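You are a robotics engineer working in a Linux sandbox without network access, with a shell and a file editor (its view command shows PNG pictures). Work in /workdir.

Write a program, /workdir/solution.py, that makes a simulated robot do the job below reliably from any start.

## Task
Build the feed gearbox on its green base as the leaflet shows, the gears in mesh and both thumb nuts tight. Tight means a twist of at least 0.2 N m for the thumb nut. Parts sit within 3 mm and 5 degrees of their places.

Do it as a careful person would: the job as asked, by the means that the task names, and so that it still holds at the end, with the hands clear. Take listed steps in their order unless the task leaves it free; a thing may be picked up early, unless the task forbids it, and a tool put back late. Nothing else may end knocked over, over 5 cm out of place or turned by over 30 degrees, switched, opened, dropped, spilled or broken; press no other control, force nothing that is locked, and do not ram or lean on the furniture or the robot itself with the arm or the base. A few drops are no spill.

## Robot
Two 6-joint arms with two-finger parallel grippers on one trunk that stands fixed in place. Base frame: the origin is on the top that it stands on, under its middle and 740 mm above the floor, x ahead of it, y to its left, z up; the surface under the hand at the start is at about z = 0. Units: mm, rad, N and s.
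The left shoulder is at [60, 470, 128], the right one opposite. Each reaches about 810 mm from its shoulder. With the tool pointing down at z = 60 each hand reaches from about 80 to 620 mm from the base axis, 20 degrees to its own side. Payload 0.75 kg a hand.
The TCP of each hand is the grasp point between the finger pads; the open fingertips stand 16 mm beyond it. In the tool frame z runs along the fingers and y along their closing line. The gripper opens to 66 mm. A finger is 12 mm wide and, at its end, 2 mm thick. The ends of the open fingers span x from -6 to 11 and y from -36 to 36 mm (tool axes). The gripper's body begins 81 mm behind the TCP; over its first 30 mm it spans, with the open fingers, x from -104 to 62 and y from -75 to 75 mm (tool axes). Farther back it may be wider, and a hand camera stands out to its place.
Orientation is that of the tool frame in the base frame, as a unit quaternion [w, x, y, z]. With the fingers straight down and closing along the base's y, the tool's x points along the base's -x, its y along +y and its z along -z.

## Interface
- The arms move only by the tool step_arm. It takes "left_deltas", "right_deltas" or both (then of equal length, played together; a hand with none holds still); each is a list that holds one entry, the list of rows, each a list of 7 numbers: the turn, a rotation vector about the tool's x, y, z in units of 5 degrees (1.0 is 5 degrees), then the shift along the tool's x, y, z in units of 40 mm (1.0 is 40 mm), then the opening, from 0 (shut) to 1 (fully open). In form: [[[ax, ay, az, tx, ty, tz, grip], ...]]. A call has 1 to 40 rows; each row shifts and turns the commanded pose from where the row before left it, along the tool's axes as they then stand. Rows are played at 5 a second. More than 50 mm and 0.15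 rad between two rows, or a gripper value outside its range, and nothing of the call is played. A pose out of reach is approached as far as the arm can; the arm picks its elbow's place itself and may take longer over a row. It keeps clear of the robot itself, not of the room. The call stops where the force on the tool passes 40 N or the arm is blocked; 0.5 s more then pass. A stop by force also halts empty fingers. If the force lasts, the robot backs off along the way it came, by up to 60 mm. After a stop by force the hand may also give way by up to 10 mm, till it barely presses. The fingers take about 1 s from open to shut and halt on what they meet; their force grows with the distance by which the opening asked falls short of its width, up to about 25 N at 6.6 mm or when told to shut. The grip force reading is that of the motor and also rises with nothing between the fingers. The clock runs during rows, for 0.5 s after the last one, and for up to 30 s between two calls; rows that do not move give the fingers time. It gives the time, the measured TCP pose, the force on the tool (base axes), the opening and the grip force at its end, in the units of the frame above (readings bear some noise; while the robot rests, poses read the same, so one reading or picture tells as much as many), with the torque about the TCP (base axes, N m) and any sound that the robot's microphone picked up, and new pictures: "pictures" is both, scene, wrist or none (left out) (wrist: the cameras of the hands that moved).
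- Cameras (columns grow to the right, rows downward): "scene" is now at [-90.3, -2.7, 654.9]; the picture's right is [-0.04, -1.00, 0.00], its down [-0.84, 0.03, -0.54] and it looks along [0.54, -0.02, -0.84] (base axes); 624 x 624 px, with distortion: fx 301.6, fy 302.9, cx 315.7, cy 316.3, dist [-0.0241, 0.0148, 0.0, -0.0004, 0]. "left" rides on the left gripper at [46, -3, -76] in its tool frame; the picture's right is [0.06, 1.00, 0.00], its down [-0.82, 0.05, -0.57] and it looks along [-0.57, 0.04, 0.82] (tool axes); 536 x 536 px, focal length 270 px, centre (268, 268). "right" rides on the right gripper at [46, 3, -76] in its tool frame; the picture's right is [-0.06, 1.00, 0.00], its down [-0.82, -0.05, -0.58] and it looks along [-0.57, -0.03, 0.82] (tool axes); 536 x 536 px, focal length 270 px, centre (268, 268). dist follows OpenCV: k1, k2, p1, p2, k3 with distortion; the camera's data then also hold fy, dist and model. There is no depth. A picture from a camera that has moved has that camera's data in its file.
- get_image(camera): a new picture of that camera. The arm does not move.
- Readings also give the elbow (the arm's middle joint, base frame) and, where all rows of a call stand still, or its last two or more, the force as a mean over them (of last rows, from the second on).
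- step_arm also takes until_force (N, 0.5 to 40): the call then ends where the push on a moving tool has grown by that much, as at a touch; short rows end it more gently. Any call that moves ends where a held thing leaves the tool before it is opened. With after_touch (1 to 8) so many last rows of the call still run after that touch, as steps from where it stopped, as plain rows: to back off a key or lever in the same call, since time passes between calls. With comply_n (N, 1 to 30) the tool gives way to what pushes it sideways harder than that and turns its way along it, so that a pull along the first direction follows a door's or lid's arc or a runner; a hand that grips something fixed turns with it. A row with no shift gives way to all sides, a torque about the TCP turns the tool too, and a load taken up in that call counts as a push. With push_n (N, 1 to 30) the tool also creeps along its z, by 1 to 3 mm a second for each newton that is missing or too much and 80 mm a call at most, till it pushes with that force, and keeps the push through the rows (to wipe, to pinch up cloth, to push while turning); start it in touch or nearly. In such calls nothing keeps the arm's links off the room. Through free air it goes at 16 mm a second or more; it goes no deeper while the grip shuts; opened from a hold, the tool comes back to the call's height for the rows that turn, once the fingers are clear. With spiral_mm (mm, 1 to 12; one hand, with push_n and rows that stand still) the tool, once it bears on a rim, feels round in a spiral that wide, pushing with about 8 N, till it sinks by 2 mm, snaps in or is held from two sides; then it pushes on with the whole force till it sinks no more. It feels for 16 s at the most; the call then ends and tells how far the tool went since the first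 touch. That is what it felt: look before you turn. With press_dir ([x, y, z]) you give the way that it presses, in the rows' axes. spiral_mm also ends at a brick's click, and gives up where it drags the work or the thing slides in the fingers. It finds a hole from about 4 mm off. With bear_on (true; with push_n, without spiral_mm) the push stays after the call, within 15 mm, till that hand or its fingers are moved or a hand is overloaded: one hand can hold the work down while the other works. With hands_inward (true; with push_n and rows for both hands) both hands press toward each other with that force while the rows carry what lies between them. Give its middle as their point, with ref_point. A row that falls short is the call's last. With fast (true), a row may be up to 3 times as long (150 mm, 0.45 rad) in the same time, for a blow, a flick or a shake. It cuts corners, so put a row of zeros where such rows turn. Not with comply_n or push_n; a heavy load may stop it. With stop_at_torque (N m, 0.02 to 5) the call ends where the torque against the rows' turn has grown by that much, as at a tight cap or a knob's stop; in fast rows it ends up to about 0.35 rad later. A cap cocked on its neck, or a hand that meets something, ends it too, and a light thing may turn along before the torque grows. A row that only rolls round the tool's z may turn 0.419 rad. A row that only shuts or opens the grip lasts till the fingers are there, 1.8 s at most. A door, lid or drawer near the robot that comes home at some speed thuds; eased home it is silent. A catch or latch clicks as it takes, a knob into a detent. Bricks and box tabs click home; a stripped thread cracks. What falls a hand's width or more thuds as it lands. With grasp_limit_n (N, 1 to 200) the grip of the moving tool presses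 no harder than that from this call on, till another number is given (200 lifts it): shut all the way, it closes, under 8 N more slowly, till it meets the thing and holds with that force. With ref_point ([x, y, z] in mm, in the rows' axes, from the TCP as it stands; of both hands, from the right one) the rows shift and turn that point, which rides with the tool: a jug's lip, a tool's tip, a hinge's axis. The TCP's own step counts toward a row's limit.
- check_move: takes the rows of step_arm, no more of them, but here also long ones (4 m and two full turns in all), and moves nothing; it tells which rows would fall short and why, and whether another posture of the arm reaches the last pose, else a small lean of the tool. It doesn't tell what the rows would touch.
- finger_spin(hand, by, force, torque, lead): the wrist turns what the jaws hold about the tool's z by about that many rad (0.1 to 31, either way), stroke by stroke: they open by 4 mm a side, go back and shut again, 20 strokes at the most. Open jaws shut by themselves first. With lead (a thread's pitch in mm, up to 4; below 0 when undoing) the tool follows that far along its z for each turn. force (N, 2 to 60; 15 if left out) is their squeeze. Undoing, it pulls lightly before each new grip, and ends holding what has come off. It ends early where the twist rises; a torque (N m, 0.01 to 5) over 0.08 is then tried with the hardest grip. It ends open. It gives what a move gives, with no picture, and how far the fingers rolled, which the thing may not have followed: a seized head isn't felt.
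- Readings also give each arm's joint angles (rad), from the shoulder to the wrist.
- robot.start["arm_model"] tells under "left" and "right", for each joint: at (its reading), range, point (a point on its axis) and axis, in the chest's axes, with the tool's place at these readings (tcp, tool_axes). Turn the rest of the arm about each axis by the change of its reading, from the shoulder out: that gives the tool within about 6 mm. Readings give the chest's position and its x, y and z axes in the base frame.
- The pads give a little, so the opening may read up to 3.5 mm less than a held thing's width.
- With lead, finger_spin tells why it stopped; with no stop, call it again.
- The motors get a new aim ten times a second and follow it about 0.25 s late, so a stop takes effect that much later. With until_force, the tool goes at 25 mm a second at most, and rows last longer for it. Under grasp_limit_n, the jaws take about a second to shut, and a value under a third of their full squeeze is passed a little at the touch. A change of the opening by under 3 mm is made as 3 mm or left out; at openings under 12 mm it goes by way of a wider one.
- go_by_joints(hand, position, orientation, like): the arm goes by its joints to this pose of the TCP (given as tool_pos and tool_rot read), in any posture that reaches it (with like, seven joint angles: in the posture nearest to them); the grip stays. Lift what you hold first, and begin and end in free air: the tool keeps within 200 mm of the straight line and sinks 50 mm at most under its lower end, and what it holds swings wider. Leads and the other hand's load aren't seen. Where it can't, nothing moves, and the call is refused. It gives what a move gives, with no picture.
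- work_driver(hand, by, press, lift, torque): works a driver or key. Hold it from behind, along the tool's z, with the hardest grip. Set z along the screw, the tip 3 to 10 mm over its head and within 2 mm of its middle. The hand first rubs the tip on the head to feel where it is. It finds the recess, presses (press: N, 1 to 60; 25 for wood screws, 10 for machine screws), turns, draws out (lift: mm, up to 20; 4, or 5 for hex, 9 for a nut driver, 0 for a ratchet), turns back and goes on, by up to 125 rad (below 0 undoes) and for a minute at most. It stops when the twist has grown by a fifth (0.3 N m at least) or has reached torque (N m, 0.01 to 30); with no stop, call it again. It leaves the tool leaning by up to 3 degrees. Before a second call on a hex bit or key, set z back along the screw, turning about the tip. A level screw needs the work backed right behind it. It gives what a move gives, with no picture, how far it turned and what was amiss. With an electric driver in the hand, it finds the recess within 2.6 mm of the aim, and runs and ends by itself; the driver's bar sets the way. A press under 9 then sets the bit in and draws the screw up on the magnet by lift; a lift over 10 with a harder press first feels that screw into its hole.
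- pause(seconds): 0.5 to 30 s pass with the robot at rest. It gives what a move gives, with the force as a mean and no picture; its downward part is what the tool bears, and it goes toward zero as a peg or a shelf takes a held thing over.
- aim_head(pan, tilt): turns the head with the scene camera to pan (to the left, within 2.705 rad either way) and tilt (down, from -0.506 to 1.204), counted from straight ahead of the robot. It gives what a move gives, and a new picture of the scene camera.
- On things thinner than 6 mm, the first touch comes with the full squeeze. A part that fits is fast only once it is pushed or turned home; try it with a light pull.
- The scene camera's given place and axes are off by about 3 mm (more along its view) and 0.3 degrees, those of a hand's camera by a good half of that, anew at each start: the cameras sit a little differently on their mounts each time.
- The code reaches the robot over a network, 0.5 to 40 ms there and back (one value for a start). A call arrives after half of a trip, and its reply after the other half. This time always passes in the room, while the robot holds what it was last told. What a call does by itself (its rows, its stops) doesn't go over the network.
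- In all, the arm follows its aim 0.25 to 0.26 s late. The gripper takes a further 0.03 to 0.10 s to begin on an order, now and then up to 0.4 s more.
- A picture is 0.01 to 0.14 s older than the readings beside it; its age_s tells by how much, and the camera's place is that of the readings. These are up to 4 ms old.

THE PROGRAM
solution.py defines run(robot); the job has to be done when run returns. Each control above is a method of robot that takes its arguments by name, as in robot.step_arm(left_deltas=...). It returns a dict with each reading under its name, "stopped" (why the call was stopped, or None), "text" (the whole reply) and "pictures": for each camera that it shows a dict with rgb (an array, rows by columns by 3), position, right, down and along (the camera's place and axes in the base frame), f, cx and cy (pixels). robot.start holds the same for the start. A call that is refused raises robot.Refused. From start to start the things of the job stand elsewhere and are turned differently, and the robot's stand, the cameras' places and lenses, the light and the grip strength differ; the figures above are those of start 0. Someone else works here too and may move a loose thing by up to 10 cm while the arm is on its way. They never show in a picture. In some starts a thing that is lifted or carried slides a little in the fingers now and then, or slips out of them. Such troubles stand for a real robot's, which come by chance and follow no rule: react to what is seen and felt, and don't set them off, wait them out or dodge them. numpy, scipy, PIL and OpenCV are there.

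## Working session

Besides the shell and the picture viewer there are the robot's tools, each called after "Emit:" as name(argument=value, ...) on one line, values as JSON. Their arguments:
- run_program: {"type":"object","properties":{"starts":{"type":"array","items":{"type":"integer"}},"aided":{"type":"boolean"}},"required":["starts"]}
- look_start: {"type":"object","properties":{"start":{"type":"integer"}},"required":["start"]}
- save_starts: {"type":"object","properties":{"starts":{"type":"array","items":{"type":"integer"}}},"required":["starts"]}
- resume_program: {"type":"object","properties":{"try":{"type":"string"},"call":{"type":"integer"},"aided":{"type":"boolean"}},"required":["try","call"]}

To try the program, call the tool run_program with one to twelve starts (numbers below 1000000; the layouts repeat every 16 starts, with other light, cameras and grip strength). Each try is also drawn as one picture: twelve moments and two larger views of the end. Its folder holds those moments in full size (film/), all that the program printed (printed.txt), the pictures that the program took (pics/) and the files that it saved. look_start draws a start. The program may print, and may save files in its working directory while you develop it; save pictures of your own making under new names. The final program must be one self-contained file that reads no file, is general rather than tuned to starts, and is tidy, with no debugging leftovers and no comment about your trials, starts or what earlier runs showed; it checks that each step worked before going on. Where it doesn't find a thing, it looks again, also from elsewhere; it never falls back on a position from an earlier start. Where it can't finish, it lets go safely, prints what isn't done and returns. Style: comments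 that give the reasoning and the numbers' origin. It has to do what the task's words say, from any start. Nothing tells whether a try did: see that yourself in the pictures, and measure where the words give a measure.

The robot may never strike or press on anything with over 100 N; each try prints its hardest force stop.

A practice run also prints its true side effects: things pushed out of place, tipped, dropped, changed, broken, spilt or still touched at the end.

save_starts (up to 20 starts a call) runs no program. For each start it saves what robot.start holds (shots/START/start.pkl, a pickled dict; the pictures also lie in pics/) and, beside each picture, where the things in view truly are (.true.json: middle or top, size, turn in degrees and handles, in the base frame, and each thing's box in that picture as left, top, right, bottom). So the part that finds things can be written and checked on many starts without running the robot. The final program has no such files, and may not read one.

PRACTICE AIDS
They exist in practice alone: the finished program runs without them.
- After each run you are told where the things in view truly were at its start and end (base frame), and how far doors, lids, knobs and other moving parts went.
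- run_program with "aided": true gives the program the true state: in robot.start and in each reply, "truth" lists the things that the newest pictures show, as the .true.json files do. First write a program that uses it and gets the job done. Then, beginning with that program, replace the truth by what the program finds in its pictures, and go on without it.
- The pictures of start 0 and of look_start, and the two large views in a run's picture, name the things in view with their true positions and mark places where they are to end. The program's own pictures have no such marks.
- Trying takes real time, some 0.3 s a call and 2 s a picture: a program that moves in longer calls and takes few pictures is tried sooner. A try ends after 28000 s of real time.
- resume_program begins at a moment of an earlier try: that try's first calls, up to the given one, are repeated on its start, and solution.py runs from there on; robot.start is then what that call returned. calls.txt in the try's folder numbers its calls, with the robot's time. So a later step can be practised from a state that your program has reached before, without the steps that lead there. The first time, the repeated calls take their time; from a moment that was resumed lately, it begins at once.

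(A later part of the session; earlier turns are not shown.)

```bash
cd /workdir; ls; ls src dev; wc -l src/*.py; cat src/p1_geometry.py src/p2_vision.py
```

```text
dev
pics
runs
shots
solution.py
src
start0
dev:
__pycache__
aid.py
ckpt.py
dry.py
ev.py
fake.py
lib.py
mktruth.py
mont.py
s1.py
sub.py
sumry.sh
tr.py
truth.pkl
xl.py

src:
p1_geometry.py
p2_vision.py
p3_parts.py
p4_arm.py
p5_room.py
p6_survey.py
p7_bench.py
p8_grips.py
p9_handling.py
pa_build.py
  230 src/p1_geometry.py
  171 src/p2_vision.py
   58 src/p3_parts.py
  309 src/p4_arm.py
   79 src/p5_room.py
  123 src/p6_survey.py
  178 src/p7_bench.py
   85 src/p8_grips.py
  168 src/p9_handling.py
  268 src/pa_build.py
 1669 total
import itertools

import cv2
import numpy as np
from scipy import ndimage
from scipy.optimize import least_squares
from scipy.spatial.transform import Rotation

# ======================================================================================
# Poses: 4 x 4 matrices in mm. A small change is six numbers: shift, then rotation vector.
# ======================================================================================

DEG = np.pi / 180
UP = np.array([0.0, 0.0, 1.0])


def turn(vector):
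    return cv2.Rodrigues(np.asarray(vector, float))[0]


def turn_vector(matrix):
    return Rotation.from_matrix(matrix).as_rotvec()


def pose(position=(0, 0, 0), axes=None):
    result = np.eye(4)
    result[:3, 3] = position
    if axes is not None:
        result[:3, :3] = axes
    return result


def upright(position, yaw=0.0):
    return pose(position, turn([0, 0, yaw]))


def inverse(frame):
    return pose(-frame[:3, :3].T @ frame[:3, 3], frame[:3, :3].T)


def carry(frame, points):
    return np.asarray(points, float) @ frame[:3, :3].T + frame[:3, 3]


def shifted(frame, shift):
    return pose(frame[:3, 3] + shift, frame[:3, :3])


def changed(frame, change, pivot=None):
    """The frame after a small change, which turns it about the pivot (its origin if none)."""
    pivot = frame[:3, 3] if pivot is None else pivot
    spin = turn(change[3:])
    return pose(pivot + spin @ (frame[:3, 3] - pivot) + change[:3], spin @ frame[:3, :3])


def change_between(start, end, pivot=None):
    pivot = start[:3, 3] if pivot is None else pivot
    spin = end[:3, :3] @ start[:3, :3].T
    return np.r_[end[:3, 3] - pivot - spin @ (start[:3, 3] - pivot), turn_vector(spin)]


def square_axes(matrix):
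    """The rotation nearest to a matrix whose entries were rounded."""
    left, _, right = np.linalg.svd(np.asarray(matrix, float))
    return left @ right


def unit(vector):
    return vector / np.maximum(np.linalg.norm(vector, axis=-1, keepdims=True), 1e-9)


def swing(start, end):
    """The shortest rotation that takes one direction to another."""
    axis = np.cross(unit(start), unit(end))
    return turn(unit(axis) * np.arctan2(np.linalg.norm(axis), unit(start) @ unit(end)))


def yaw_of(frame):
    return np.arctan2(frame[1, 0], frame[0, 0])


def lean_of(frame):
    return np.arccos(np.clip(frame[2, 2], -1, 1))


def wrap(angle, period=2 * np.pi):
    return (angle + period / 2) % period - period / 2


def heading(angle):
    return np.array([np.cos(angle), np.sin(angle), 0.0])


def hand_axes(yaw, tilt=0.0):
    """Fingers down, the hand camera looking along the yaw, the fingertips tilted that way."""
    return turn([0, 0, yaw]) @ turn([0, -tilt, 0]) @ np.diag([-1.0, 1.0, -1.0])


def spread(shift, angle, axes=None):
    """Covariance of a small change from its standard deviations (mm, degrees) along axes."""
    sigma = np.r_[np.broadcast_to(shift, 3), np.broadcast_to(angle, 3) * DEG]
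    both = np.kron(np.eye(2), np.eye(3) if axes is None else axes)
    return both @ np.diag(sigma ** 2) @ both.T


# ======================================================================================
# Shapes: the edges that a camera sees of a thing, and the solids that hide or obstruct.
# Each stands on z = 0 of its own frame. Sizes were measured in hand-camera pictures.
# ======================================================================================

class Shape:
    def __init__(self, teeth=0):
        self.points = np.zeros((0, 3))
        self.tangents = np.zeros((0, 3))
        self.barrels = []   # x, y, radius, bottom, top: their outline depends on the view
        self.rounds = []    # x, y, core radius, outer radius, bottom, top
        self.boxes = []     # x, y, half length in x, in y, bottom, top
        self.teeth = teeth

    def edge(self, points, tangents):
        self.points = np.vstack([self.points, points])
        self.tangents = np.vstack([self.tangents, unit(np.asarray(tangents, float))])
        return self

    def line(self, start, end, step=4.0):
        start, end = np.array(start, float), np.array(end, float)
        count = max(1, round(np.linalg.norm(end - start) / step))
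        along = (np.arange(count)[:, None] + 0.5) / count
        return self.edge(start + along * (end - start), np.tile(end - start, (count, 1)))

    def ring(self, radius, z, x=0.0, y=0.0, first=0.0, sweep=2 * np.pi, step=1.6):
        count = max(2, round(radius * sweep / step))
        angle = first + (np.arange(count) + 0.5) * sweep / count
        cos, sin = np.cos(angle), np.sin(angle)
        return self.edge(np.c_[x + radius * cos, y + radius * sin, np.full(count, z)],
                         np.c_[-sin, cos, np.zeros(count)])

    def barrel(self, radius, bottom, top, x=0.0, y=0.0):
        self.barrels.append((x, y, radius, bottom, top))
        self.rounds.append((x, y, radius, radius, bottom, top))
        return self

    def cylinder(self, radius, bottom, top, x=0.0, y=0.0):
        return self.barrel(radius, bottom, top, x, y).ring(radius, top, x, y).ring(radius, bottom, x, y)

    def outline(self, half_x, half_y, corner, z, step=4.0):
        """A rectangle with round corners."""
        x, y = half_x - corner, half_y - corner
        for k, (side_x, side_y) in enumerate([(1, 1), (-1, 1), (-1, -1), (1, -1)]):
            self.ring(corner, z, side_x * x, side_y * y, k * np.pi / 2, np.pi / 2, 3.0)
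        for side in (-1, 1):
            self.line([side * half_x, -y, z], [side * half_x, y, z], step)
            self.line([-x, side * half_y, z], [x, side * half_y, z], step)
        return self

    def box(self, half_x, half_y, bottom, top, x=0.0, y=0.0):
        self.boxes.append((x, y, half_x, half_y, bottom, top))
        return self

    def wheel(self, teeth, bottom, top, first=0.0):
        """A spur wheel of module 2, so that its pitch radius in mm equals its number of teeth."""
        flank = np.array([[teeth - 2.3, 1.35, top], [teeth - 0.3, 1.5, top], [teeth + 1.9, 0.5, top]])
        for k in range(teeth):
            angle = first + 2 * np.pi * k / teeth
            for side in (1, -1):
                corners = flank * [1, side, 1] @ turn([0, 0, angle]).T
                self.edge((corners[1:] + corners[:-1]) / 2, corners[1:] - corners[:-1])
            self.ring(teeth - 2.6, top, first=angle + 0.7 * np.pi / teeth, sweep=0.6 * np.pi / teeth)
        self.rounds.append((0, 0, teeth - 2.5, teeth + 2, bottom, top))
        return self

    def edges(self, eye):
        """Points and tangents of all edges, for a camera at this place in the shape's frame."""
        points, tangents = [self.points], [self.tangents]
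        for x, y, radius, bottom, top in self.barrels:
            distance = np.hypot(eye[0] - x, eye[1] - y)
            if distance < 1.3 * radius:
                continue
            count = max(2, round((top - bottom) * distance / np.linalg.norm(eye - [x, y, top]) / 1.6))
            heights = bottom + (top - bottom) * (np.arange(count)[:, None] + 0.5) / count
            for side in (-1, 1):
                angle = np.arctan2(eye[1] - y, eye[0] - x) + side * np.arccos(radius / distance)
                points.append([x, y, 0] + radius * heading(angle) + heights * UP)
                tangents.append(np.tile(UP, (count, 1)))
        return np.vstack(points), np.vstack(tangents)

    def hides(self, points, eye, margin):
        """Which points the solids hide from the eye. The margin widens them; a shape that is
        tested against its own edges gets a negative one, and then teeth do not count."""
        ray = eye - points
        ray[np.abs(ray) < 1e-6] = 1e-6
        hidden = np.zeros(len(points), bool)

        def span(axis, low, high):
            ends = (np.array([[low], [high]]) - points[:, axis]) / ray[:, axis]
            return np.maximum(ends.min(0), 0), np.minimum(ends.max(0), 1)

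        for x, y, core, outer, bottom, top in self.rounds:
            enter, leave = span(2, bottom + 0.3, top - 0.3)
            offset, flat = points[:, :2] - [x, y], ray[:, :2]
            nearest = np.clip(-(offset * flat).sum(1) / (flat ** 2).sum(1), enter, leave)
            miss = np.linalg.norm(offset + nearest[:, None] * flat, axis=1)
            hidden |= (enter < leave) & (miss < (core if margin < 0 else outer) + margin)
        for x, y, half_x, half_y, bottom, top in self.boxes:
            spans = np.array([span(0, x - half_x - margin, x + half_x + margin),
                              span(1, y - half_y - margin, y + half_y + margin),
                              span(2, bottom + 0.3, top - 0.3)])
            hidden |= spans[:, 0].max(0) < spans[:, 1].min(0)
        return hidden

    def corners(self):
        """Points round the top and bottom of every solid."""
        rims = [[x, y, z] + outer * heading(angle) for x, y, _, outer, *levels in self.rounds
                for z in levels for angle in np.arange(12) * np.pi / 6]
        sides = [[x + along * half_x, y + side * half_y, z] for x, y, half_x, half_y, *levels in self.boxes
                 for z in levels for side in (-1, 0, 1) for along in np.linspace(-1, 1, 15)]
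        return np.array(rims + sides)

    def distance(self, points):
        """Distance from each point to the nearest solid, negative inside."""
        nearest = np.full(len(points), np.inf)
        for solid, is_round in [(s, True) for s in self.rounds] + [(s, False) for s in self.boxes]:
            x, y, first, second, bottom, top = solid
            offset = points[:, :2] - [x, y]
            sideways = (np.linalg.norm(offset, axis=1, keepdims=True) - second if is_round
                        else np.abs(offset) - [first, second])
            beyond = np.c_[sideways, np.abs(points[:, 2] - (bottom + top) / 2) - (top - bottom) / 2]
            nearest = np.minimum(nearest, np.linalg.norm(np.maximum(beyond, 0), axis=1)
                                 + np.minimum(beyond.max(1), 0))
        return nearest

# ======================================================================================
# Pictures: a shape is found by sliding its projected edges over the picture, and then
# measured by moving its pose until those edges lie on the picture's.
# ======================================================================================

class View:
    """A picture with the pose of its camera."""

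    def __init__(self, picture, camera=None):
        self.picture = picture
        self.rgb = np.asarray(picture["rgb"])[..., :3].astype(np.float32)
        self.size = np.array(self.rgb.shape[1::-1])
        self.focal = np.array([picture["f"], picture.get("fy") or picture["f"]])
        self.centre = np.array([picture["cx"], picture["cy"]]) - 0.5
        self.dist = picture.get("dist")
        self.camera = camera if camera is not None else pose(
            picture["position"], square_axes(np.transpose([picture[k] for k in ("right", "down", "along")])))
        self.blind = np.zeros(self.rgb.shape[:2], bool)
        # The root evens out the contrast of dark and bright parts; the scale undoes exposure.
        level = np.sqrt(self.rgb * (150 / max(np.percentile(self.rgb.max(2), 80), 30)) + 8)
        red, green, blue = cv2.split(cv2.GaussianBlur(level, (0, 0), 0.8))
        self.layers = cv2.merge([(red + green + blue) / 3, 1.5 * (red - green), green - blue])
        across, down = (cv2.Sobel(self.layers, cv2.CV_32F, k, 1 - k, scale=1 / 8) for k in (1, 0))
        xx, yy, xy = (across ** 2).sum(2), (down ** 2).sum(2), (across * down).sum(2)
        # Gradients under `faint` are grain and wood figure. Above it only their direction
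        # counts, stored as cosine and sine of twice the angle, as the sign is not known.
        self.faint = 0.08 + 1.5 * np.sqrt(np.percentile(xx + yy, 40))
        self.directions = cv2.merge([xx - yy, 2 * xy]) / (xx + yy + self.faint ** 2)[..., None]

    def project(self, points):
        local = carry(inverse(self.camera), points)
        flat = local[..., :2] / np.maximum(local[..., 2:], 1.0)
        if self.dist is not None:
            k1, k2, p1, p2, k3 = self.dist
            x, y = flat[..., 0], flat[..., 1]
            r2 = np.minimum(x * x + y * y, 4.0)
            radial = 1 + r2 * (k1 + r2 * (k2 + r2 * k3))
            flat = np.stack([x * radial + 2 * p1 * x * y + p2 * (r2 + 2 * x * x),
                             y * radial + 2 * p2 * x * y + p1 * (r2 + 2 * y * y)], -1)
        return flat * self.focal + self.centre

    def on_level(self, pixels, z):
        """Where the rays of these pixels meet the level z."""
        flat = (np.asarray(pixels, float) - self.centre) / self.focal
        if self.dist is not None:
            flat = cv2.undistortPoints(flat.reshape(-1, 1, 2), np.eye(3),
                                       np.array(self.dist, float)).reshape(flat.shape)
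        rays = np.concatenate([flat, np.ones_like(flat[..., :1])], -1) @ self.camera[:3, :3].T
        return self.camera[:3, 3] + rays * (z - self.camera[2, 3]) / np.minimum(rays[..., 2:], -1e-3)

    def shows(self, pixels):
        inside = ((pixels > 4) & (pixels < self.size - 5)).all(-1)
        index = np.clip(np.round(pixels), 0, self.size - 1).astype(int)
        return inside & ~self.blind[index[..., 1], index[..., 0]]

    def sample(self, image, pixels):
        grid = np.asarray(pixels, np.float32).reshape(len(pixels), -1, 2)
        values = cv2.remap(image, grid, None, cv2.INTER_LINEAR, borderMode=cv2.BORDER_REPLICATE)
        return values.reshape(np.shape(pixels)[:-1] + image.shape[2:])

    def visible_edges(self, shape, frame, others=(), masked=True):
        """The shape's edges in sight, in its own frame. `others` are (shape, pose) pairs."""
        eye = self.camera[:3, 3]
        points, tangents = shape.edges(carry(inverse(frame), eye))
        keep = ~shape.hides(points, carry(inverse(frame), eye), -0.4)
        world = carry(frame, points)
        for other, place in others:
            keep &= ~other.hides(carry(inverse(place), world), carry(inverse(place), eye), 1.0)
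        if masked:
            keep &= self.shows(self.project(world))
        return points[keep], tangents[keep]

    def normals(self, frame, points, tangents):
        pixels = self.project(carry(frame, points))
        along = unit(self.project(carry(frame, points + 0.1 * tangents)) - pixels)
        return pixels, np.c_[along[:, 1], -along[:, 0]]

    def agreement(self, frame, points, tangents):
        """How well these edges are borne out: 1 where all are sharp, about 0 on clutter."""
        if len(points) < 8:
            return 0.0
        pixels, normals = self.normals(frame, points, tangents)
        return float((self.sample(self.directions, pixels) * doubled(normals)).sum(1).mean())

    def slide(self, shape, frame, reach, others=()):
        """The best level shift of the pose within `reach` mm, as (agreement, pose)."""
        points, tangents = self.visible_edges(shape, frame, others, masked=False)
        if len(points) < 8:
            return 0.0, frame
        anchor = carry(frame, points.mean(0))
        span = int(np.clip(reach * self.focal[0] / np.linalg.norm(anchor - self.camera[:3, 3]), 1, 70))
        pixels, normals = self.normals(frame, points, tangents)
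        field, seen = self.padded_field()
        total, count = np.zeros((2, 2 * span + 1, 2 * span + 1), np.float32)
        inside = ((pixels > -span) & (pixels < self.size + span - 1)).all(1)
        corners = np.round(pixels[inside]).astype(int) + 140 - span
        for (x, y), (cos, sin) in zip(corners, doubled(normals[inside]).astype(np.float32)):
            window = np.s_[y:y + 2 * span + 1, x:x + 2 * span + 1]
            total += cos * field[0][window] + sin * field[1][window]
            count += seen[window]
        # A thing that is mostly out of sight must not win on a few lucky edges.
        total /= np.maximum(count, 0.5 * len(points))
        y, x = np.unravel_index(total.argmax(), total.shape)
        found = self.on_level(self.project(anchor) + [x - span, y - span], anchor[2])
        return float(total[y, x]), shifted(frame, found - anchor)

    def padded_field(self):
        if not hasattr(self, "field"):
            soft = cv2.GaussianBlur(self.directions, (0, 0), 0.8) * ~self.blind[..., None]
            self.field = ([np.pad(soft[..., k], 140) for k in (0, 1)],
                          np.pad((~self.blind).astype(np.float32), 140))
        return self.field

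    def nearest_edges(self, pixels, normals, reach):
        """Offset along each normal to the most likely edge, and how clear that edge is."""
        steps = np.arange(-np.ceil(reach) - 1.5, np.ceil(reach) + 1.6, 0.5)
        values = self.sample(self.layers, pixels[:, None] + steps[:, None] * normals[:, None])
        slope = np.linalg.norm(values[:, 4:] - values[:, :-4], axis=2) / 2
        steps = steps[3:-3]
        before, peak, after = slope[:, :-2], slope[:, 1:-1], slope[:, 2:]
        clear = peak / (peak + 1.5 * self.faint) * ((peak >= before) & (peak > after))
        best = (clear * np.exp(-0.7 * (steps / reach) ** 2)).argmax(1)
        before, peak, after, clear = (a[np.arange(len(best)), best] for a in (before, peak, after, clear))
        fraction = 0.25 * (before - after) / np.minimum(before - 2 * peak + after, -1e-6)
        offsets = steps[best] + np.clip(fraction, -0.25, 0.25)
        aligned = (self.sample(self.directions, pixels + offsets[:, None] * normals) * doubled(normals)).sum(1)
        return offsets, (clear > 0) * np.clip(aligned, 0, 1)

    def fit(self, shape, start, doubt, others=(), expected=None, pivot=None, reaches=(4, 3, 2, 1.5, 1.5)):
        """Refines a pose. `doubt` is the covariance of the expected pose, about the pivot."""
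        expected = start if expected is None else expected
        pivot = expected[:3, 3] if pivot is None else pivot
        stiffness = np.linalg.inv(doubt)
        frame, weight = start, np.zeros((6, 6))
        for reach in reaches:
            points, tangents = self.visible_edges(shape, frame, others)
            if len(points) < 8:
                return Sighting(frame, 0.0, 0, weight)
            pixels, normals = self.normals(frame, points, tangents)
            offsets, trust = self.nearest_edges(pixels, normals, reach)
            world = carry(frame, points)
            slopes = np.stack([((self.project(world + 0.01 * axis) - pixels) * normals).sum(1) / 0.01
                               for axis in np.eye(3)], 1)
            slopes = np.c_[slopes, np.cross(world - pivot, slopes)]
            away, change = change_between(expected, frame, pivot), np.zeros(6)
            for _ in range(3):
                # Neighbouring samples share their errors, so each counts as good to 0.7 px only.
                weights = trust / (1 + ((offsets - slopes @ change) / (0.3 * reach)) ** 2) / 0.7 ** 2
                weight = slopes.T @ (weights[:, None] * slopes)
                change = np.linalg.solve(weight + stiffness, slopes.T @ (weights * offsets) - stiffness @ away)
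            frame = changed(frame, change, pivot)
        return Sighting(frame, self.agreement(frame, points, tangents), len(points), weight)

    def locate(self, shape, expected, doubt, reach, yaws=(0.0,), others=(), reaches=(4, 3, 2, 1.5, 1.5)):
        """Searches within `reach` mm of the expected pose, turned by each yaw, and measures."""
        turned = [expected @ upright([0, 0, 0], yaw) for yaw in yaws]
        slid = sorted(((*self.slide(shape, frame, reach, others), frame) for frame in turned), key=lambda s: -s[0])
        return max((self.fit(shape, start, doubt, others, frame, start[:3, 3], reaches)
                    for _, start, frame in slid[:3]), key=lambda sighting: sighting.score)


class Sighting:
    """A measured pose, the agreement of its edges, their number and their information matrix."""

    def __init__(self, frame, score, count, weight):
        self.pose, self.score, self.count, self.weight = frame, score, count, weight


def doubled(normals):
    return np.c_[normals[:, 0] ** 2 - normals[:, 1] ** 2, 2 * normals[:, 0] * normals[:, 1]]
```

```bash
cd /workdir; cat src/p3_parts.py src/p4_arm.py
```

```text
# The holes for the shafts lie one centre distance apart, which is the sum of the pitch radii
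# (26 + 14 mm) and 0.3 mm of backlash; the posts stand farther out on the same line.
HOLE_PITCH, POST_PITCH = 40.3, 92.0
BASE_TOP, POST_TOP, STUD_TOP = 22.0, 49.4, 69.0
BORE = 6.3
REST_TOP, RACK_TOP, BOARD_TOP = 20.0, 20.0, 10.0
# The rack holds the shafts in one row, 16 mm deep, and the bushes stand in another.
SLOTS = [(kind, (x, y, z)) for kind, y, z in [("shaft", 32, 4), ("bush", -32, RACK_TOP)] for x in (-56, 0, 56)]
LABEL = np.array([[x, -39.0, BASE_TOP] for x in (-20, 0, 20)])


def base_shape():
    shape = Shape().outline(109.7, 44.75, 10.3, BASE_TOP).box(110, 45, 0, BASE_TOP)
    for x in (-HOLE_PITCH, 0, HOLE_PITCH):
        shape.ring(BORE, BASE_TOP, x, step=1.2)
    for x in (-POST_PITCH, POST_PITCH):
        shape.cylinder(8.9, BASE_TOP, POST_TOP, x).barrel(3.8, POST_TOP, STUD_TOP - 1, x).ring(2.8, STUD_TOP, x)
    for y in (-43.2, -35.1):
        shape.line([-34.3, y, BASE_TOP], [34.3, y, BASE_TOP])
    return shape


def plate_shape():
    shape = Shape().outline(107, 17.7, 6.6, 10).box(107, 18, 0, 10)
    for x, radius in [(-POST_PITCH, 4.3), (-HOLE_PITCH, 9), (0, 9), (HOLE_PITCH, 9), (POST_PITCH, 4.3)]:
        shape.ring(radius, 10, x, step=1.2)
    return shape


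def leaflet_shape():
    """A card 420 mm wide and 265 mm high that leans back from its front edge on the x axis."""
    shape = Shape().line([-210, 0, 1], [210, 0, 1], 8)
    for x in (-210, 210):
        shape.line([x, 0, 1], [x, 100, 197], 8)
    for bottom in range(0, 265, 25):
        front = 0.51 * (bottom + 25)
        shape.box(210, (195 - front) / 2, bottom, min(bottom + 25, 270), y=(195 + front) / 2)
    return shape


SHAPES = {
    "base": base_shape(),
    "plate": plate_shape(),
    "shaft": Shape().barrel(6, 0, 66.8).ring(4.8, 68, step=0.8).ring(6, 66.8, step=1.0).ring(6, 1.8, step=1.0),
    "double gear": Shape(26).wheel(26, 0, 12, np.pi / 26).wheel(14, 14, 26).ring(BORE, 26, step=1.0),
    "pinion": Shape(14).wheel(14, 0, 12).barrel(10, 12, 26).ring(10, 26).ring(BORE, 26, step=1.0),
    "output gear": Shape(26).wheel(26, 0, 12, np.pi / 26).ring(BORE, 12, step=1.0),
    "collar": Shape().cylinder(9.6, 0, 14).ring(BORE, 14, step=1.0),
    "bush": Shape().cylinder(11.55, 10, 20).barrel(8.5, 0, 10).ring(BORE, 20, step=1.0),
    "nut": Shape().cylinder(13.35, 5.5, 17).barrel(8, 0, 5.5).ring(4.25, 17, step=1.0),
    "rack": Shape().outline(85, 60, 4, 20).box(85, 60, 0, 20),
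    "board": Shape().outline(105, 75, 4, 10).box(105, 75, 0, 10),
    "rest": Shape().box(80, 28, 0, 20),
    "leaflet": leaflet_shape(),
    "pole": Shape().barrel(58, 0, 45).barrel(45, 45, 130, -5).barrel(40, 130, 260, -35).barrel(40, 260, 400, -65),
    "foot": Shape().barrel(108, 0, 20).barrel(70, 20, 170).box(90, 70, 0, 70, x=-110),
}


# ======================================================================================
# The hand, in the tool frame. A finger's points give y from the face of its pad outward;
# they were measured in the hand camera's pictures, the body is that of the data sheet.
# ======================================================================================

FULL_GAP = 66.0
TIP = np.array([2.5, 0.0, 16.0])    # the middle between the fingertips
FINGER_EDGES = np.array([[(5.5, -0.06, 16), (-1, -0.06, 16)], [(-2.71, 0.26, 12.6), (-21.73, 5.58, -39.4)],
                         [(9.09, 2.54, 12.6), (16.19, 20.14, -24.4)]])
FINGER_OUTLINE = np.array([(7.5, 2, 16), (7.5, 0, 16), (-2, 0, 16), (-22, 5.6, -40), (-30, 7.5, -62),
                           (-30, 90, -62), (30, 60, -50), (16.2, 20.1, -24.4)])


def both_fingers(points, gap):
    return [(points + [0, gap / 2, 0]) * [1, side, 1] for side in (1, -1)]


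def finger_shape(gap):
    shape = Shape()
    for start, end in np.vstack(both_fingers(FINGER_EDGES, gap)):
        shape.line(start, end, 1.5)
    return shape


def hand_points(gap):
    """Points on the fingers, the body with its camera and the wrist, and the room each needs:
    little at the fingertips, which are set with care, and more where the points lie wide apart."""
    finger = [(x, y, 16 - h) for h in (0, 5, 11, 18, 27, 38, 52, 66, 82)
              for x in np.linspace(-3 - 0.36 * h, 8 + 0.3 * h, 3 + h // 30) for y in (0.09 * h, 2 + 0.48 * h)]
    body = [(x, y, z) for x in np.linspace(-104, 62, 9) for y in np.linspace(-75, 75, 7) for z in (-81, -111)
            if z == -81 or abs(y) == 75 or x in (-104, 62)]
    camera = [(x, y, -68) for x in (40, 66) for y in (-20, 0, 20)]
    wrist = [(55 * np.cos(a), 55 * np.sin(a), z) for a in np.arange(8) * np.pi / 4 for z in (-150, -190, -235)]
    points = np.vstack(both_fingers(np.array(finger), gap) + [body, camera, wrist])
    return points, np.interp(points[:, 2], [-68, -50, 16], [8, 3, 1])


# ======================================================================================
# An arm: where it truly is for what it reads, and how to bring it to a true pose.
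# ======================================================================================

JOINTS = [0, 1, 3, 4, 5, 6]         # the readings list a seventh joint that never moves


class Arm:
    # Errors that are calibrated, with their expected sizes: the joints' zeros (rad), their
    # bending under gravity (rad per N m), the foot's place and the camera's mount (mm, rad).
    ZEROS, BENDS, FOOT, MOUNT = np.s_[:6], np.s_[6:12], np.s_[12:15], np.s_[15:]
    SIZES = np.r_[[2.5 * DEG] * 6, [0.003] * 6, 5, 5, 1.5, [2.0] * 3, [0.2 * DEG] * 3]

    def __init__(self, robot, side):
        self.robot, self.side = robot, side
        model, chest = robot.start["arm_model"][side], np.array(robot.start["chest position"])
        self.zero = np.array(model["at"])[JOINTS]
        self.limits = np.array(model["range"])[JOINTS].T
        self.origins = np.array(model["point"])[JOINTS] + chest
        self.axes = unit(np.array(model["axis"])[JOINTS])
        self.rest = pose(model["tcp"] + chest, square_axes(np.transpose(model["tool_axes"])))
        self.shoulder = self.origins[1]
        self.mount = pose([46, -3 if side == "left" else 3, -76],
                          (inverse(self.rest) @ View(robot.start["pictures"][side]).camera)[:3, :3])
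        self.usual, self.sizes = np.zeros(len(self.SIZES)), self.SIZES.copy()
        self.errors = self.usual.copy()
        self.sightings = []
        self.opening = FULL_GAP
        self.slack = np.zeros(6)
        # The thing in the fingers, and its pose in the tool frame: as last seen, and as it was taken.
        self.part = self.hold = self.first_hold = None
        self.note(robot.start)
        self.guess_command()

    # ---------------------------------------------------------------- kinematics

    def chain(self, angles):
        """Tool poses, and the joints' origins and axes, for one set of angles or many."""
        turns = np.asarray(angles) - self.zero
        frame = np.broadcast_to(np.eye(4), turns.shape[:-1] + (4, 4))
        origins, axes = [], []
        for k, (origin, axis) in enumerate(zip(self.origins, self.axes)):
            origins.append(frame[..., :3, :3] @ origin + frame[..., :3, 3])
            axes.append(frame[..., :3, :3] @ axis)
            twist = np.zeros((4, 4))
            twist[:3, :3], twist[:3, 3] = np.cross(np.eye(3), axis), np.cross(origin, axis)
            angle = turns[..., k, None, None]
            frame = frame @ (np.eye(4) + np.sin(angle) * twist + (1 - np.cos(angle)) * (twist @ twist))
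        return frame @ self.rest, np.stack(origins, -2), np.stack(axes, -2)

    def jacobian(self, angles):
        tool, origins, axes = self.chain(angles)
        return tool, np.concatenate([np.cross(axes, tool[..., None, :3, 3] - origins), axes], -1).swapaxes(-1, -2)

    def solve(self, targets, guess=None):
        """Joint angles for tool poses, elbow up, and whether they get there."""
        if guess is None:
            # Waist toward the target, a middle reach, and the roll that gives the target's yaw.
            waist = self.bearing(targets[..., :3, 3]) - self.bearing(self.rest[:3, 3])
            yaw = np.arctan2(-targets[..., 0, 1], targets[..., 1, 1])
            guess = np.tile([0, 0.4, 1.2, 0, 1.4, 0], waist.shape + (1,))
            guess[..., 0] = self.zero[0] + waist * self.axes[0, 2]
            guess[..., 5] = wrap(self.zero[5] + (yaw - waist) * self.axes[5, 2])
        angles = np.array(np.broadcast_to(guess, targets.shape[:-2] + (6,)))
        scale = np.array([1, 1, 1, 200, 200, 200])
        for _ in range(20):
            tool, slopes = self.jacobian(angles)
            spin = np.cross(tool[..., :3, :3], targets[..., :3, :3], axis=-2).sum(-1) / 2
            miss = np.concatenate([targets[..., :3, 3] - tool[..., :3, 3], spin], -1) * scale
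            if np.abs(miss).max() < 0.005:
                break
            slopes = (slopes * scale[:, None]).swapaxes(-1, -2)
            step = np.linalg.solve(slopes @ slopes.swapaxes(-1, -2) + 25 * np.eye(6), slopes @ miss[..., None])[..., 0]
            angles += step / np.maximum(np.abs(step).max(-1, keepdims=True) / 0.4, 1)
        return angles, np.abs(miss).max(-1) < 0.5

    def bearing(self, points):
        return np.arctan2(points[..., 1] - self.shoulder[1], points[..., 0] - self.shoulder[0])

    def loads(self, angles):
        """Gravity's torque on each joint (N m), from rough masses at elbow, wrist and hand."""
        tool, origins, axes = self.chain(angles)
        hand = tool[..., :3, 3] - 100 * tool[..., :3, 2]
        torque = np.zeros(np.shape(angles))
        for place, newtons, joints in [(origins[..., 2, :], 8, 2), (origins[..., 4, :], 7, 4), (hand, 8, 6)]:
            torque[..., :joints] -= newtons / 1000 * np.cross(axes, place[..., None, :] - origins)[..., :joints, 2]
        return torque

    # ---------------------------------------------------------------- calibration

    def true_tool(self, angles, errors=None):
        errors = self.errors if errors is None else errors
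        tool = self.chain(angles + errors[self.ZEROS] + errors[self.BENDS] * self.loads(angles))[0]
        tool[..., :3, 3] += errors[self.FOOT]
        return tool

    def true_mount(self, errors=None):
        return changed(self.mount, (self.errors if errors is None else errors)[self.MOUNT])

    def angles_for(self, targets, guess=None):
        """What the joints have to read for the tool to be truly at these poses."""
        targets = np.array(targets)
        targets[..., :3, 3] -= self.errors[self.FOOT]
        angles, reached = self.solve(targets, guess)
        return angles - self.errors[self.ZEROS] - self.errors[self.BENDS] * self.loads(angles), reached

    @property
    def tool(self):
        return self.true_tool(self.angles)

    def learn(self, view, sighting, frame, doubt):
        """Refits the errors, with a new sighting of a thing whose pose is known within `doubt`."""
        lever = np.eye(6)
        lever[:3, 3:] = np.cross(np.eye(3), view.camera[:3, 3] - sighting.pose[:3, 3])
        # Play in the gears leaves about 0.4 mm and 0.1 degrees that no calibration explains.
        covariance = np.linalg.inv(sighting.weight + 1e-3 * np.eye(6)) + doubt + lever @ spread(0.4, 0.1) @ lever.T
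        self.sightings.append((self.angles, inverse(view.camera) @ sighting.pose, frame,
                               np.linalg.inv(np.linalg.cholesky(covariance))))
        self.refit()

    def refit(self):
        angles, seen, known, whiten = (np.array(column) for column in zip(*self.sightings))

        def misfit(scaled):
            errors = self.usual + scaled * self.sizes
            found = self.true_tool(angles, errors) @ self.true_mount(errors) @ seen
            miss = np.c_[found[:, :3, 3] - known[:, :3, 3],
                         turn_vector(found[:, :3, :3] @ known[:, :3, :3].swapaxes(1, 2))]
            return np.r_[scaled, (whiten @ miss[..., None]).ravel()]

        start = (self.errors - self.usual) / self.sizes
        self.errors = self.usual + self.sizes * least_squares(misfit, start, loss="soft_l1", f_scale=3).x

    def set_mount(self, change):
        self.usual[self.MOUNT], self.sizes[self.MOUNT] = change, np.r_[[0.4] * 3, [0.15 * DEG] * 3]
        self.refit()

    def check_mount(self, view):
        """Where this picture of the open fingers puts the camera in the tool frame."""
        fingers = View(view.picture, self.mount)
        found = fingers.fit(finger_shape(self.gap), np.eye(4), spread(2.0, 0.17), pivot=self.mount[:3, 3],
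                            reaches=(8, 6, 4, 3, 2, 1.5))
        return change_between(self.mount, inverse(found.pose) @ self.mount), found.score

    # ---------------------------------------------------------------- moving

    def note(self, reply):
        self.reply = reply
        w, x, y, z = reply[self.side + "_tool_rot"]
        read = pose(reply[self.side + "_tool_pos"], Rotation.from_quat([x, y, z, w]).as_matrix())
        # The pose is read more finely than the joints, so the angles are worked back from it.
        self.angles = self.solve(read, np.array(reply[self.side + "_joint angles"])[JOINTS])[0]
        self.gap = reply[self.side + "_finger_gap"]
        return reply

    def guess_command(self):
        """After a stop or a push the commanded pose is not told: it lies above the reading by
        the sag of the soft joints, which is 2 mrad for each N m of gravity."""
        self.command = self.chain(self.angles - 0.002 * self.loads(self.angles) + self.slack)[0]

    def play(self, commands, **options):
        """Sends commanded poses as rows, 40 to a call, until they are done or stopped."""
        for first in range(0, len(commands), 40):
            rows = []
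            for command in commands[first:first + 40]:
                step = inverse(self.command) @ command
                rows.append([*(turn_vector(step[:3, :3]) / (5 * DEG)).tolist(), *(step[:3, 3] / 40).tolist(),
                             float(self.opening / FULL_GAP)])
                self.command = command
            last = first + 40 >= len(commands)
            call = options if last else {k: v for k, v in options.items() if k != "pictures"}
            reply = self.note(self.robot.step_arm(**{self.side + "_deltas": [rows]}, **call))
            if reply["stopped"] or "push_n" in options:
                self.guess_command()
            if self.part and self.gap < GRIPS[self.part.kind][0] - 6:
                raise Trouble(f"the {self.part.kind} slipped out of the fingers")
            if reply["stopped"]:
                if options.keys() & {"until_force", "stop_at_torque", "push_n"}:
                    break
                raise Trouble(f"the {self.side} arm was {reply['stopped']}")
        return reply

    def grip(self, opening, **options):
        self.opening = min(opening, FULL_GAP)
        return self.play([self.command], **options)

    def dead_band(self, angles):
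        """How far each joint's command has to lead it to overcome its friction (rad)."""
        reach = np.hypot(*(self.chain(angles)[0][:2, 3] - self.shoulder[:2]))
        return np.array([4.5, 1.5 + 0.019 * reach, 7.5, 2, 2, 4]) / 1000

    def follow(self, path, rest=1, **options):
        """Moves the joints through these readings. The command keeps the lead that it has now
        against gravity, and crosses a joint's dead band where that joint turns back."""
        lead = self.solve(self.command, self.angles)[0] - self.angles - self.slack
        commands, before = [], self.angles
        for angles in path:
            band = self.dead_band(angles)
            self.slack = np.clip(self.slack + 15 * (angles - before), -band, band)
            commands.append(self.chain(angles + lead + self.slack)[0])
            before = angles
        start = self.angles
        self.play(self.in_steps(commands) + commands[-1:] * rest, **options)
        trace_move(self, start, path, lead)
        return self.reply

    def in_steps(self, commands):
        """Divides what is too long for a row (50 mm, 0.15 rad)."""
        result = [self.command]
        for command in commands:
            start, change = result[-1], change_between(result[-1], command)
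            count = int(max(np.linalg.norm(change[:3]) / 48, np.linalg.norm(change[3:]) / 0.145)) + 1
            result += [changed(start, change * (k + 1) / count) for k in range(count)]
        return result[1:]

    def line(self, target, step=25.0, start=None):
        """Readings along a straight line to a true pose, `step` mm a row."""
        start = self.angles if start is None else start
        first = self.true_tool(start)
        change = change_between(first, target)
        count = int(max(np.linalg.norm(change[:3]), 300 * np.linalg.norm(change[3:])) / step) + 1
        return self.angles_for([changed(first, change * (k + 1) / count) for k in range(count)], start)[0]

    def lift(self, height, **options):
        """Straight up, or where the arm would have to stretch for that, drawing in as it rises."""
        inward = unit((self.shoulder - self.tool[:3, 3]) * [1, 1, 0])
        for share in (0, 0.3, 0.7):
            target = shifted(self.tool, height * (UP + share * inward))
            if self.angles_for(target, self.angles)[1]:
                return self.follow(self.line(target, 8), **options)

    def miss(self, target, point=TIP):
        """The change that would bring the tool to a true pose, at this point of the tool."""
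        return change_between(self.tool, target, carry(self.tool, point))

    def come_down(self, target, heights, point=TIP, within=1.0, **options):
        """Lowers the tool onto a true pose by way of these heights. The joints keep turning the
        same way, so that each step takes out what friction left over from the one before."""
        for height in heights:
            self.follow(self.line(shifted(target, height * UP), 8), **options)
        for _ in range(4):
            miss = self.miss(target, point)
            if np.hypot(*miss[:2]) < within and abs(miss[2]) < 1.5 * within:
                break
            # Each move lands with a fresh scatter of its own, so a full correction would overshoot.
            self.follow(self.line(changed(self.tool, 0.75 * miss, carry(self.tool, point)), 8), **options)

    def arc(self, start, end):
        """Readings for a sweep by the joints, with the height changing evenly."""
        first, last = self.true_tool(start), self.true_tool(end)
        count = int(max(np.linalg.norm(last[:3, 3] - first[:3, 3]) / 36, np.abs(end - start).max() / 0.125)) + 1
        share = np.arange(1, count + 1) / count
        angles = start + share[:, None] * (end - start)
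        tools = self.true_tool(angles)
        tools[:, 2, 3] = first[2, 3] + share * (last[2, 3] - first[2, 3])
        level, reached = self.angles_for(tools, angles)
        return np.where(reached[:, None], level, angles)

    def look(self):
        """The hand camera's picture, taken with the last move if there is one."""
        picture = (self.reply.get("pictures") or {}).get(self.side)
        if picture is None or self.reply is self.robot.start:
            picture = self.robot.get_image(camera=self.side)["pictures"][self.side]
        view = View(picture, self.true_mount())
        blind = np.zeros(view.blind.shape, np.uint8)
        cv2.fillPoly(blind, [view.project(outline).astype(np.int32)
                             for outline in both_fingers(FINGER_OUTLINE, self.gap)], 1)
        view.blind = cv2.dilate(blind, np.ones((7, 7), np.uint8)) > 0
        view.camera = self.tool @ view.camera
        return view
```

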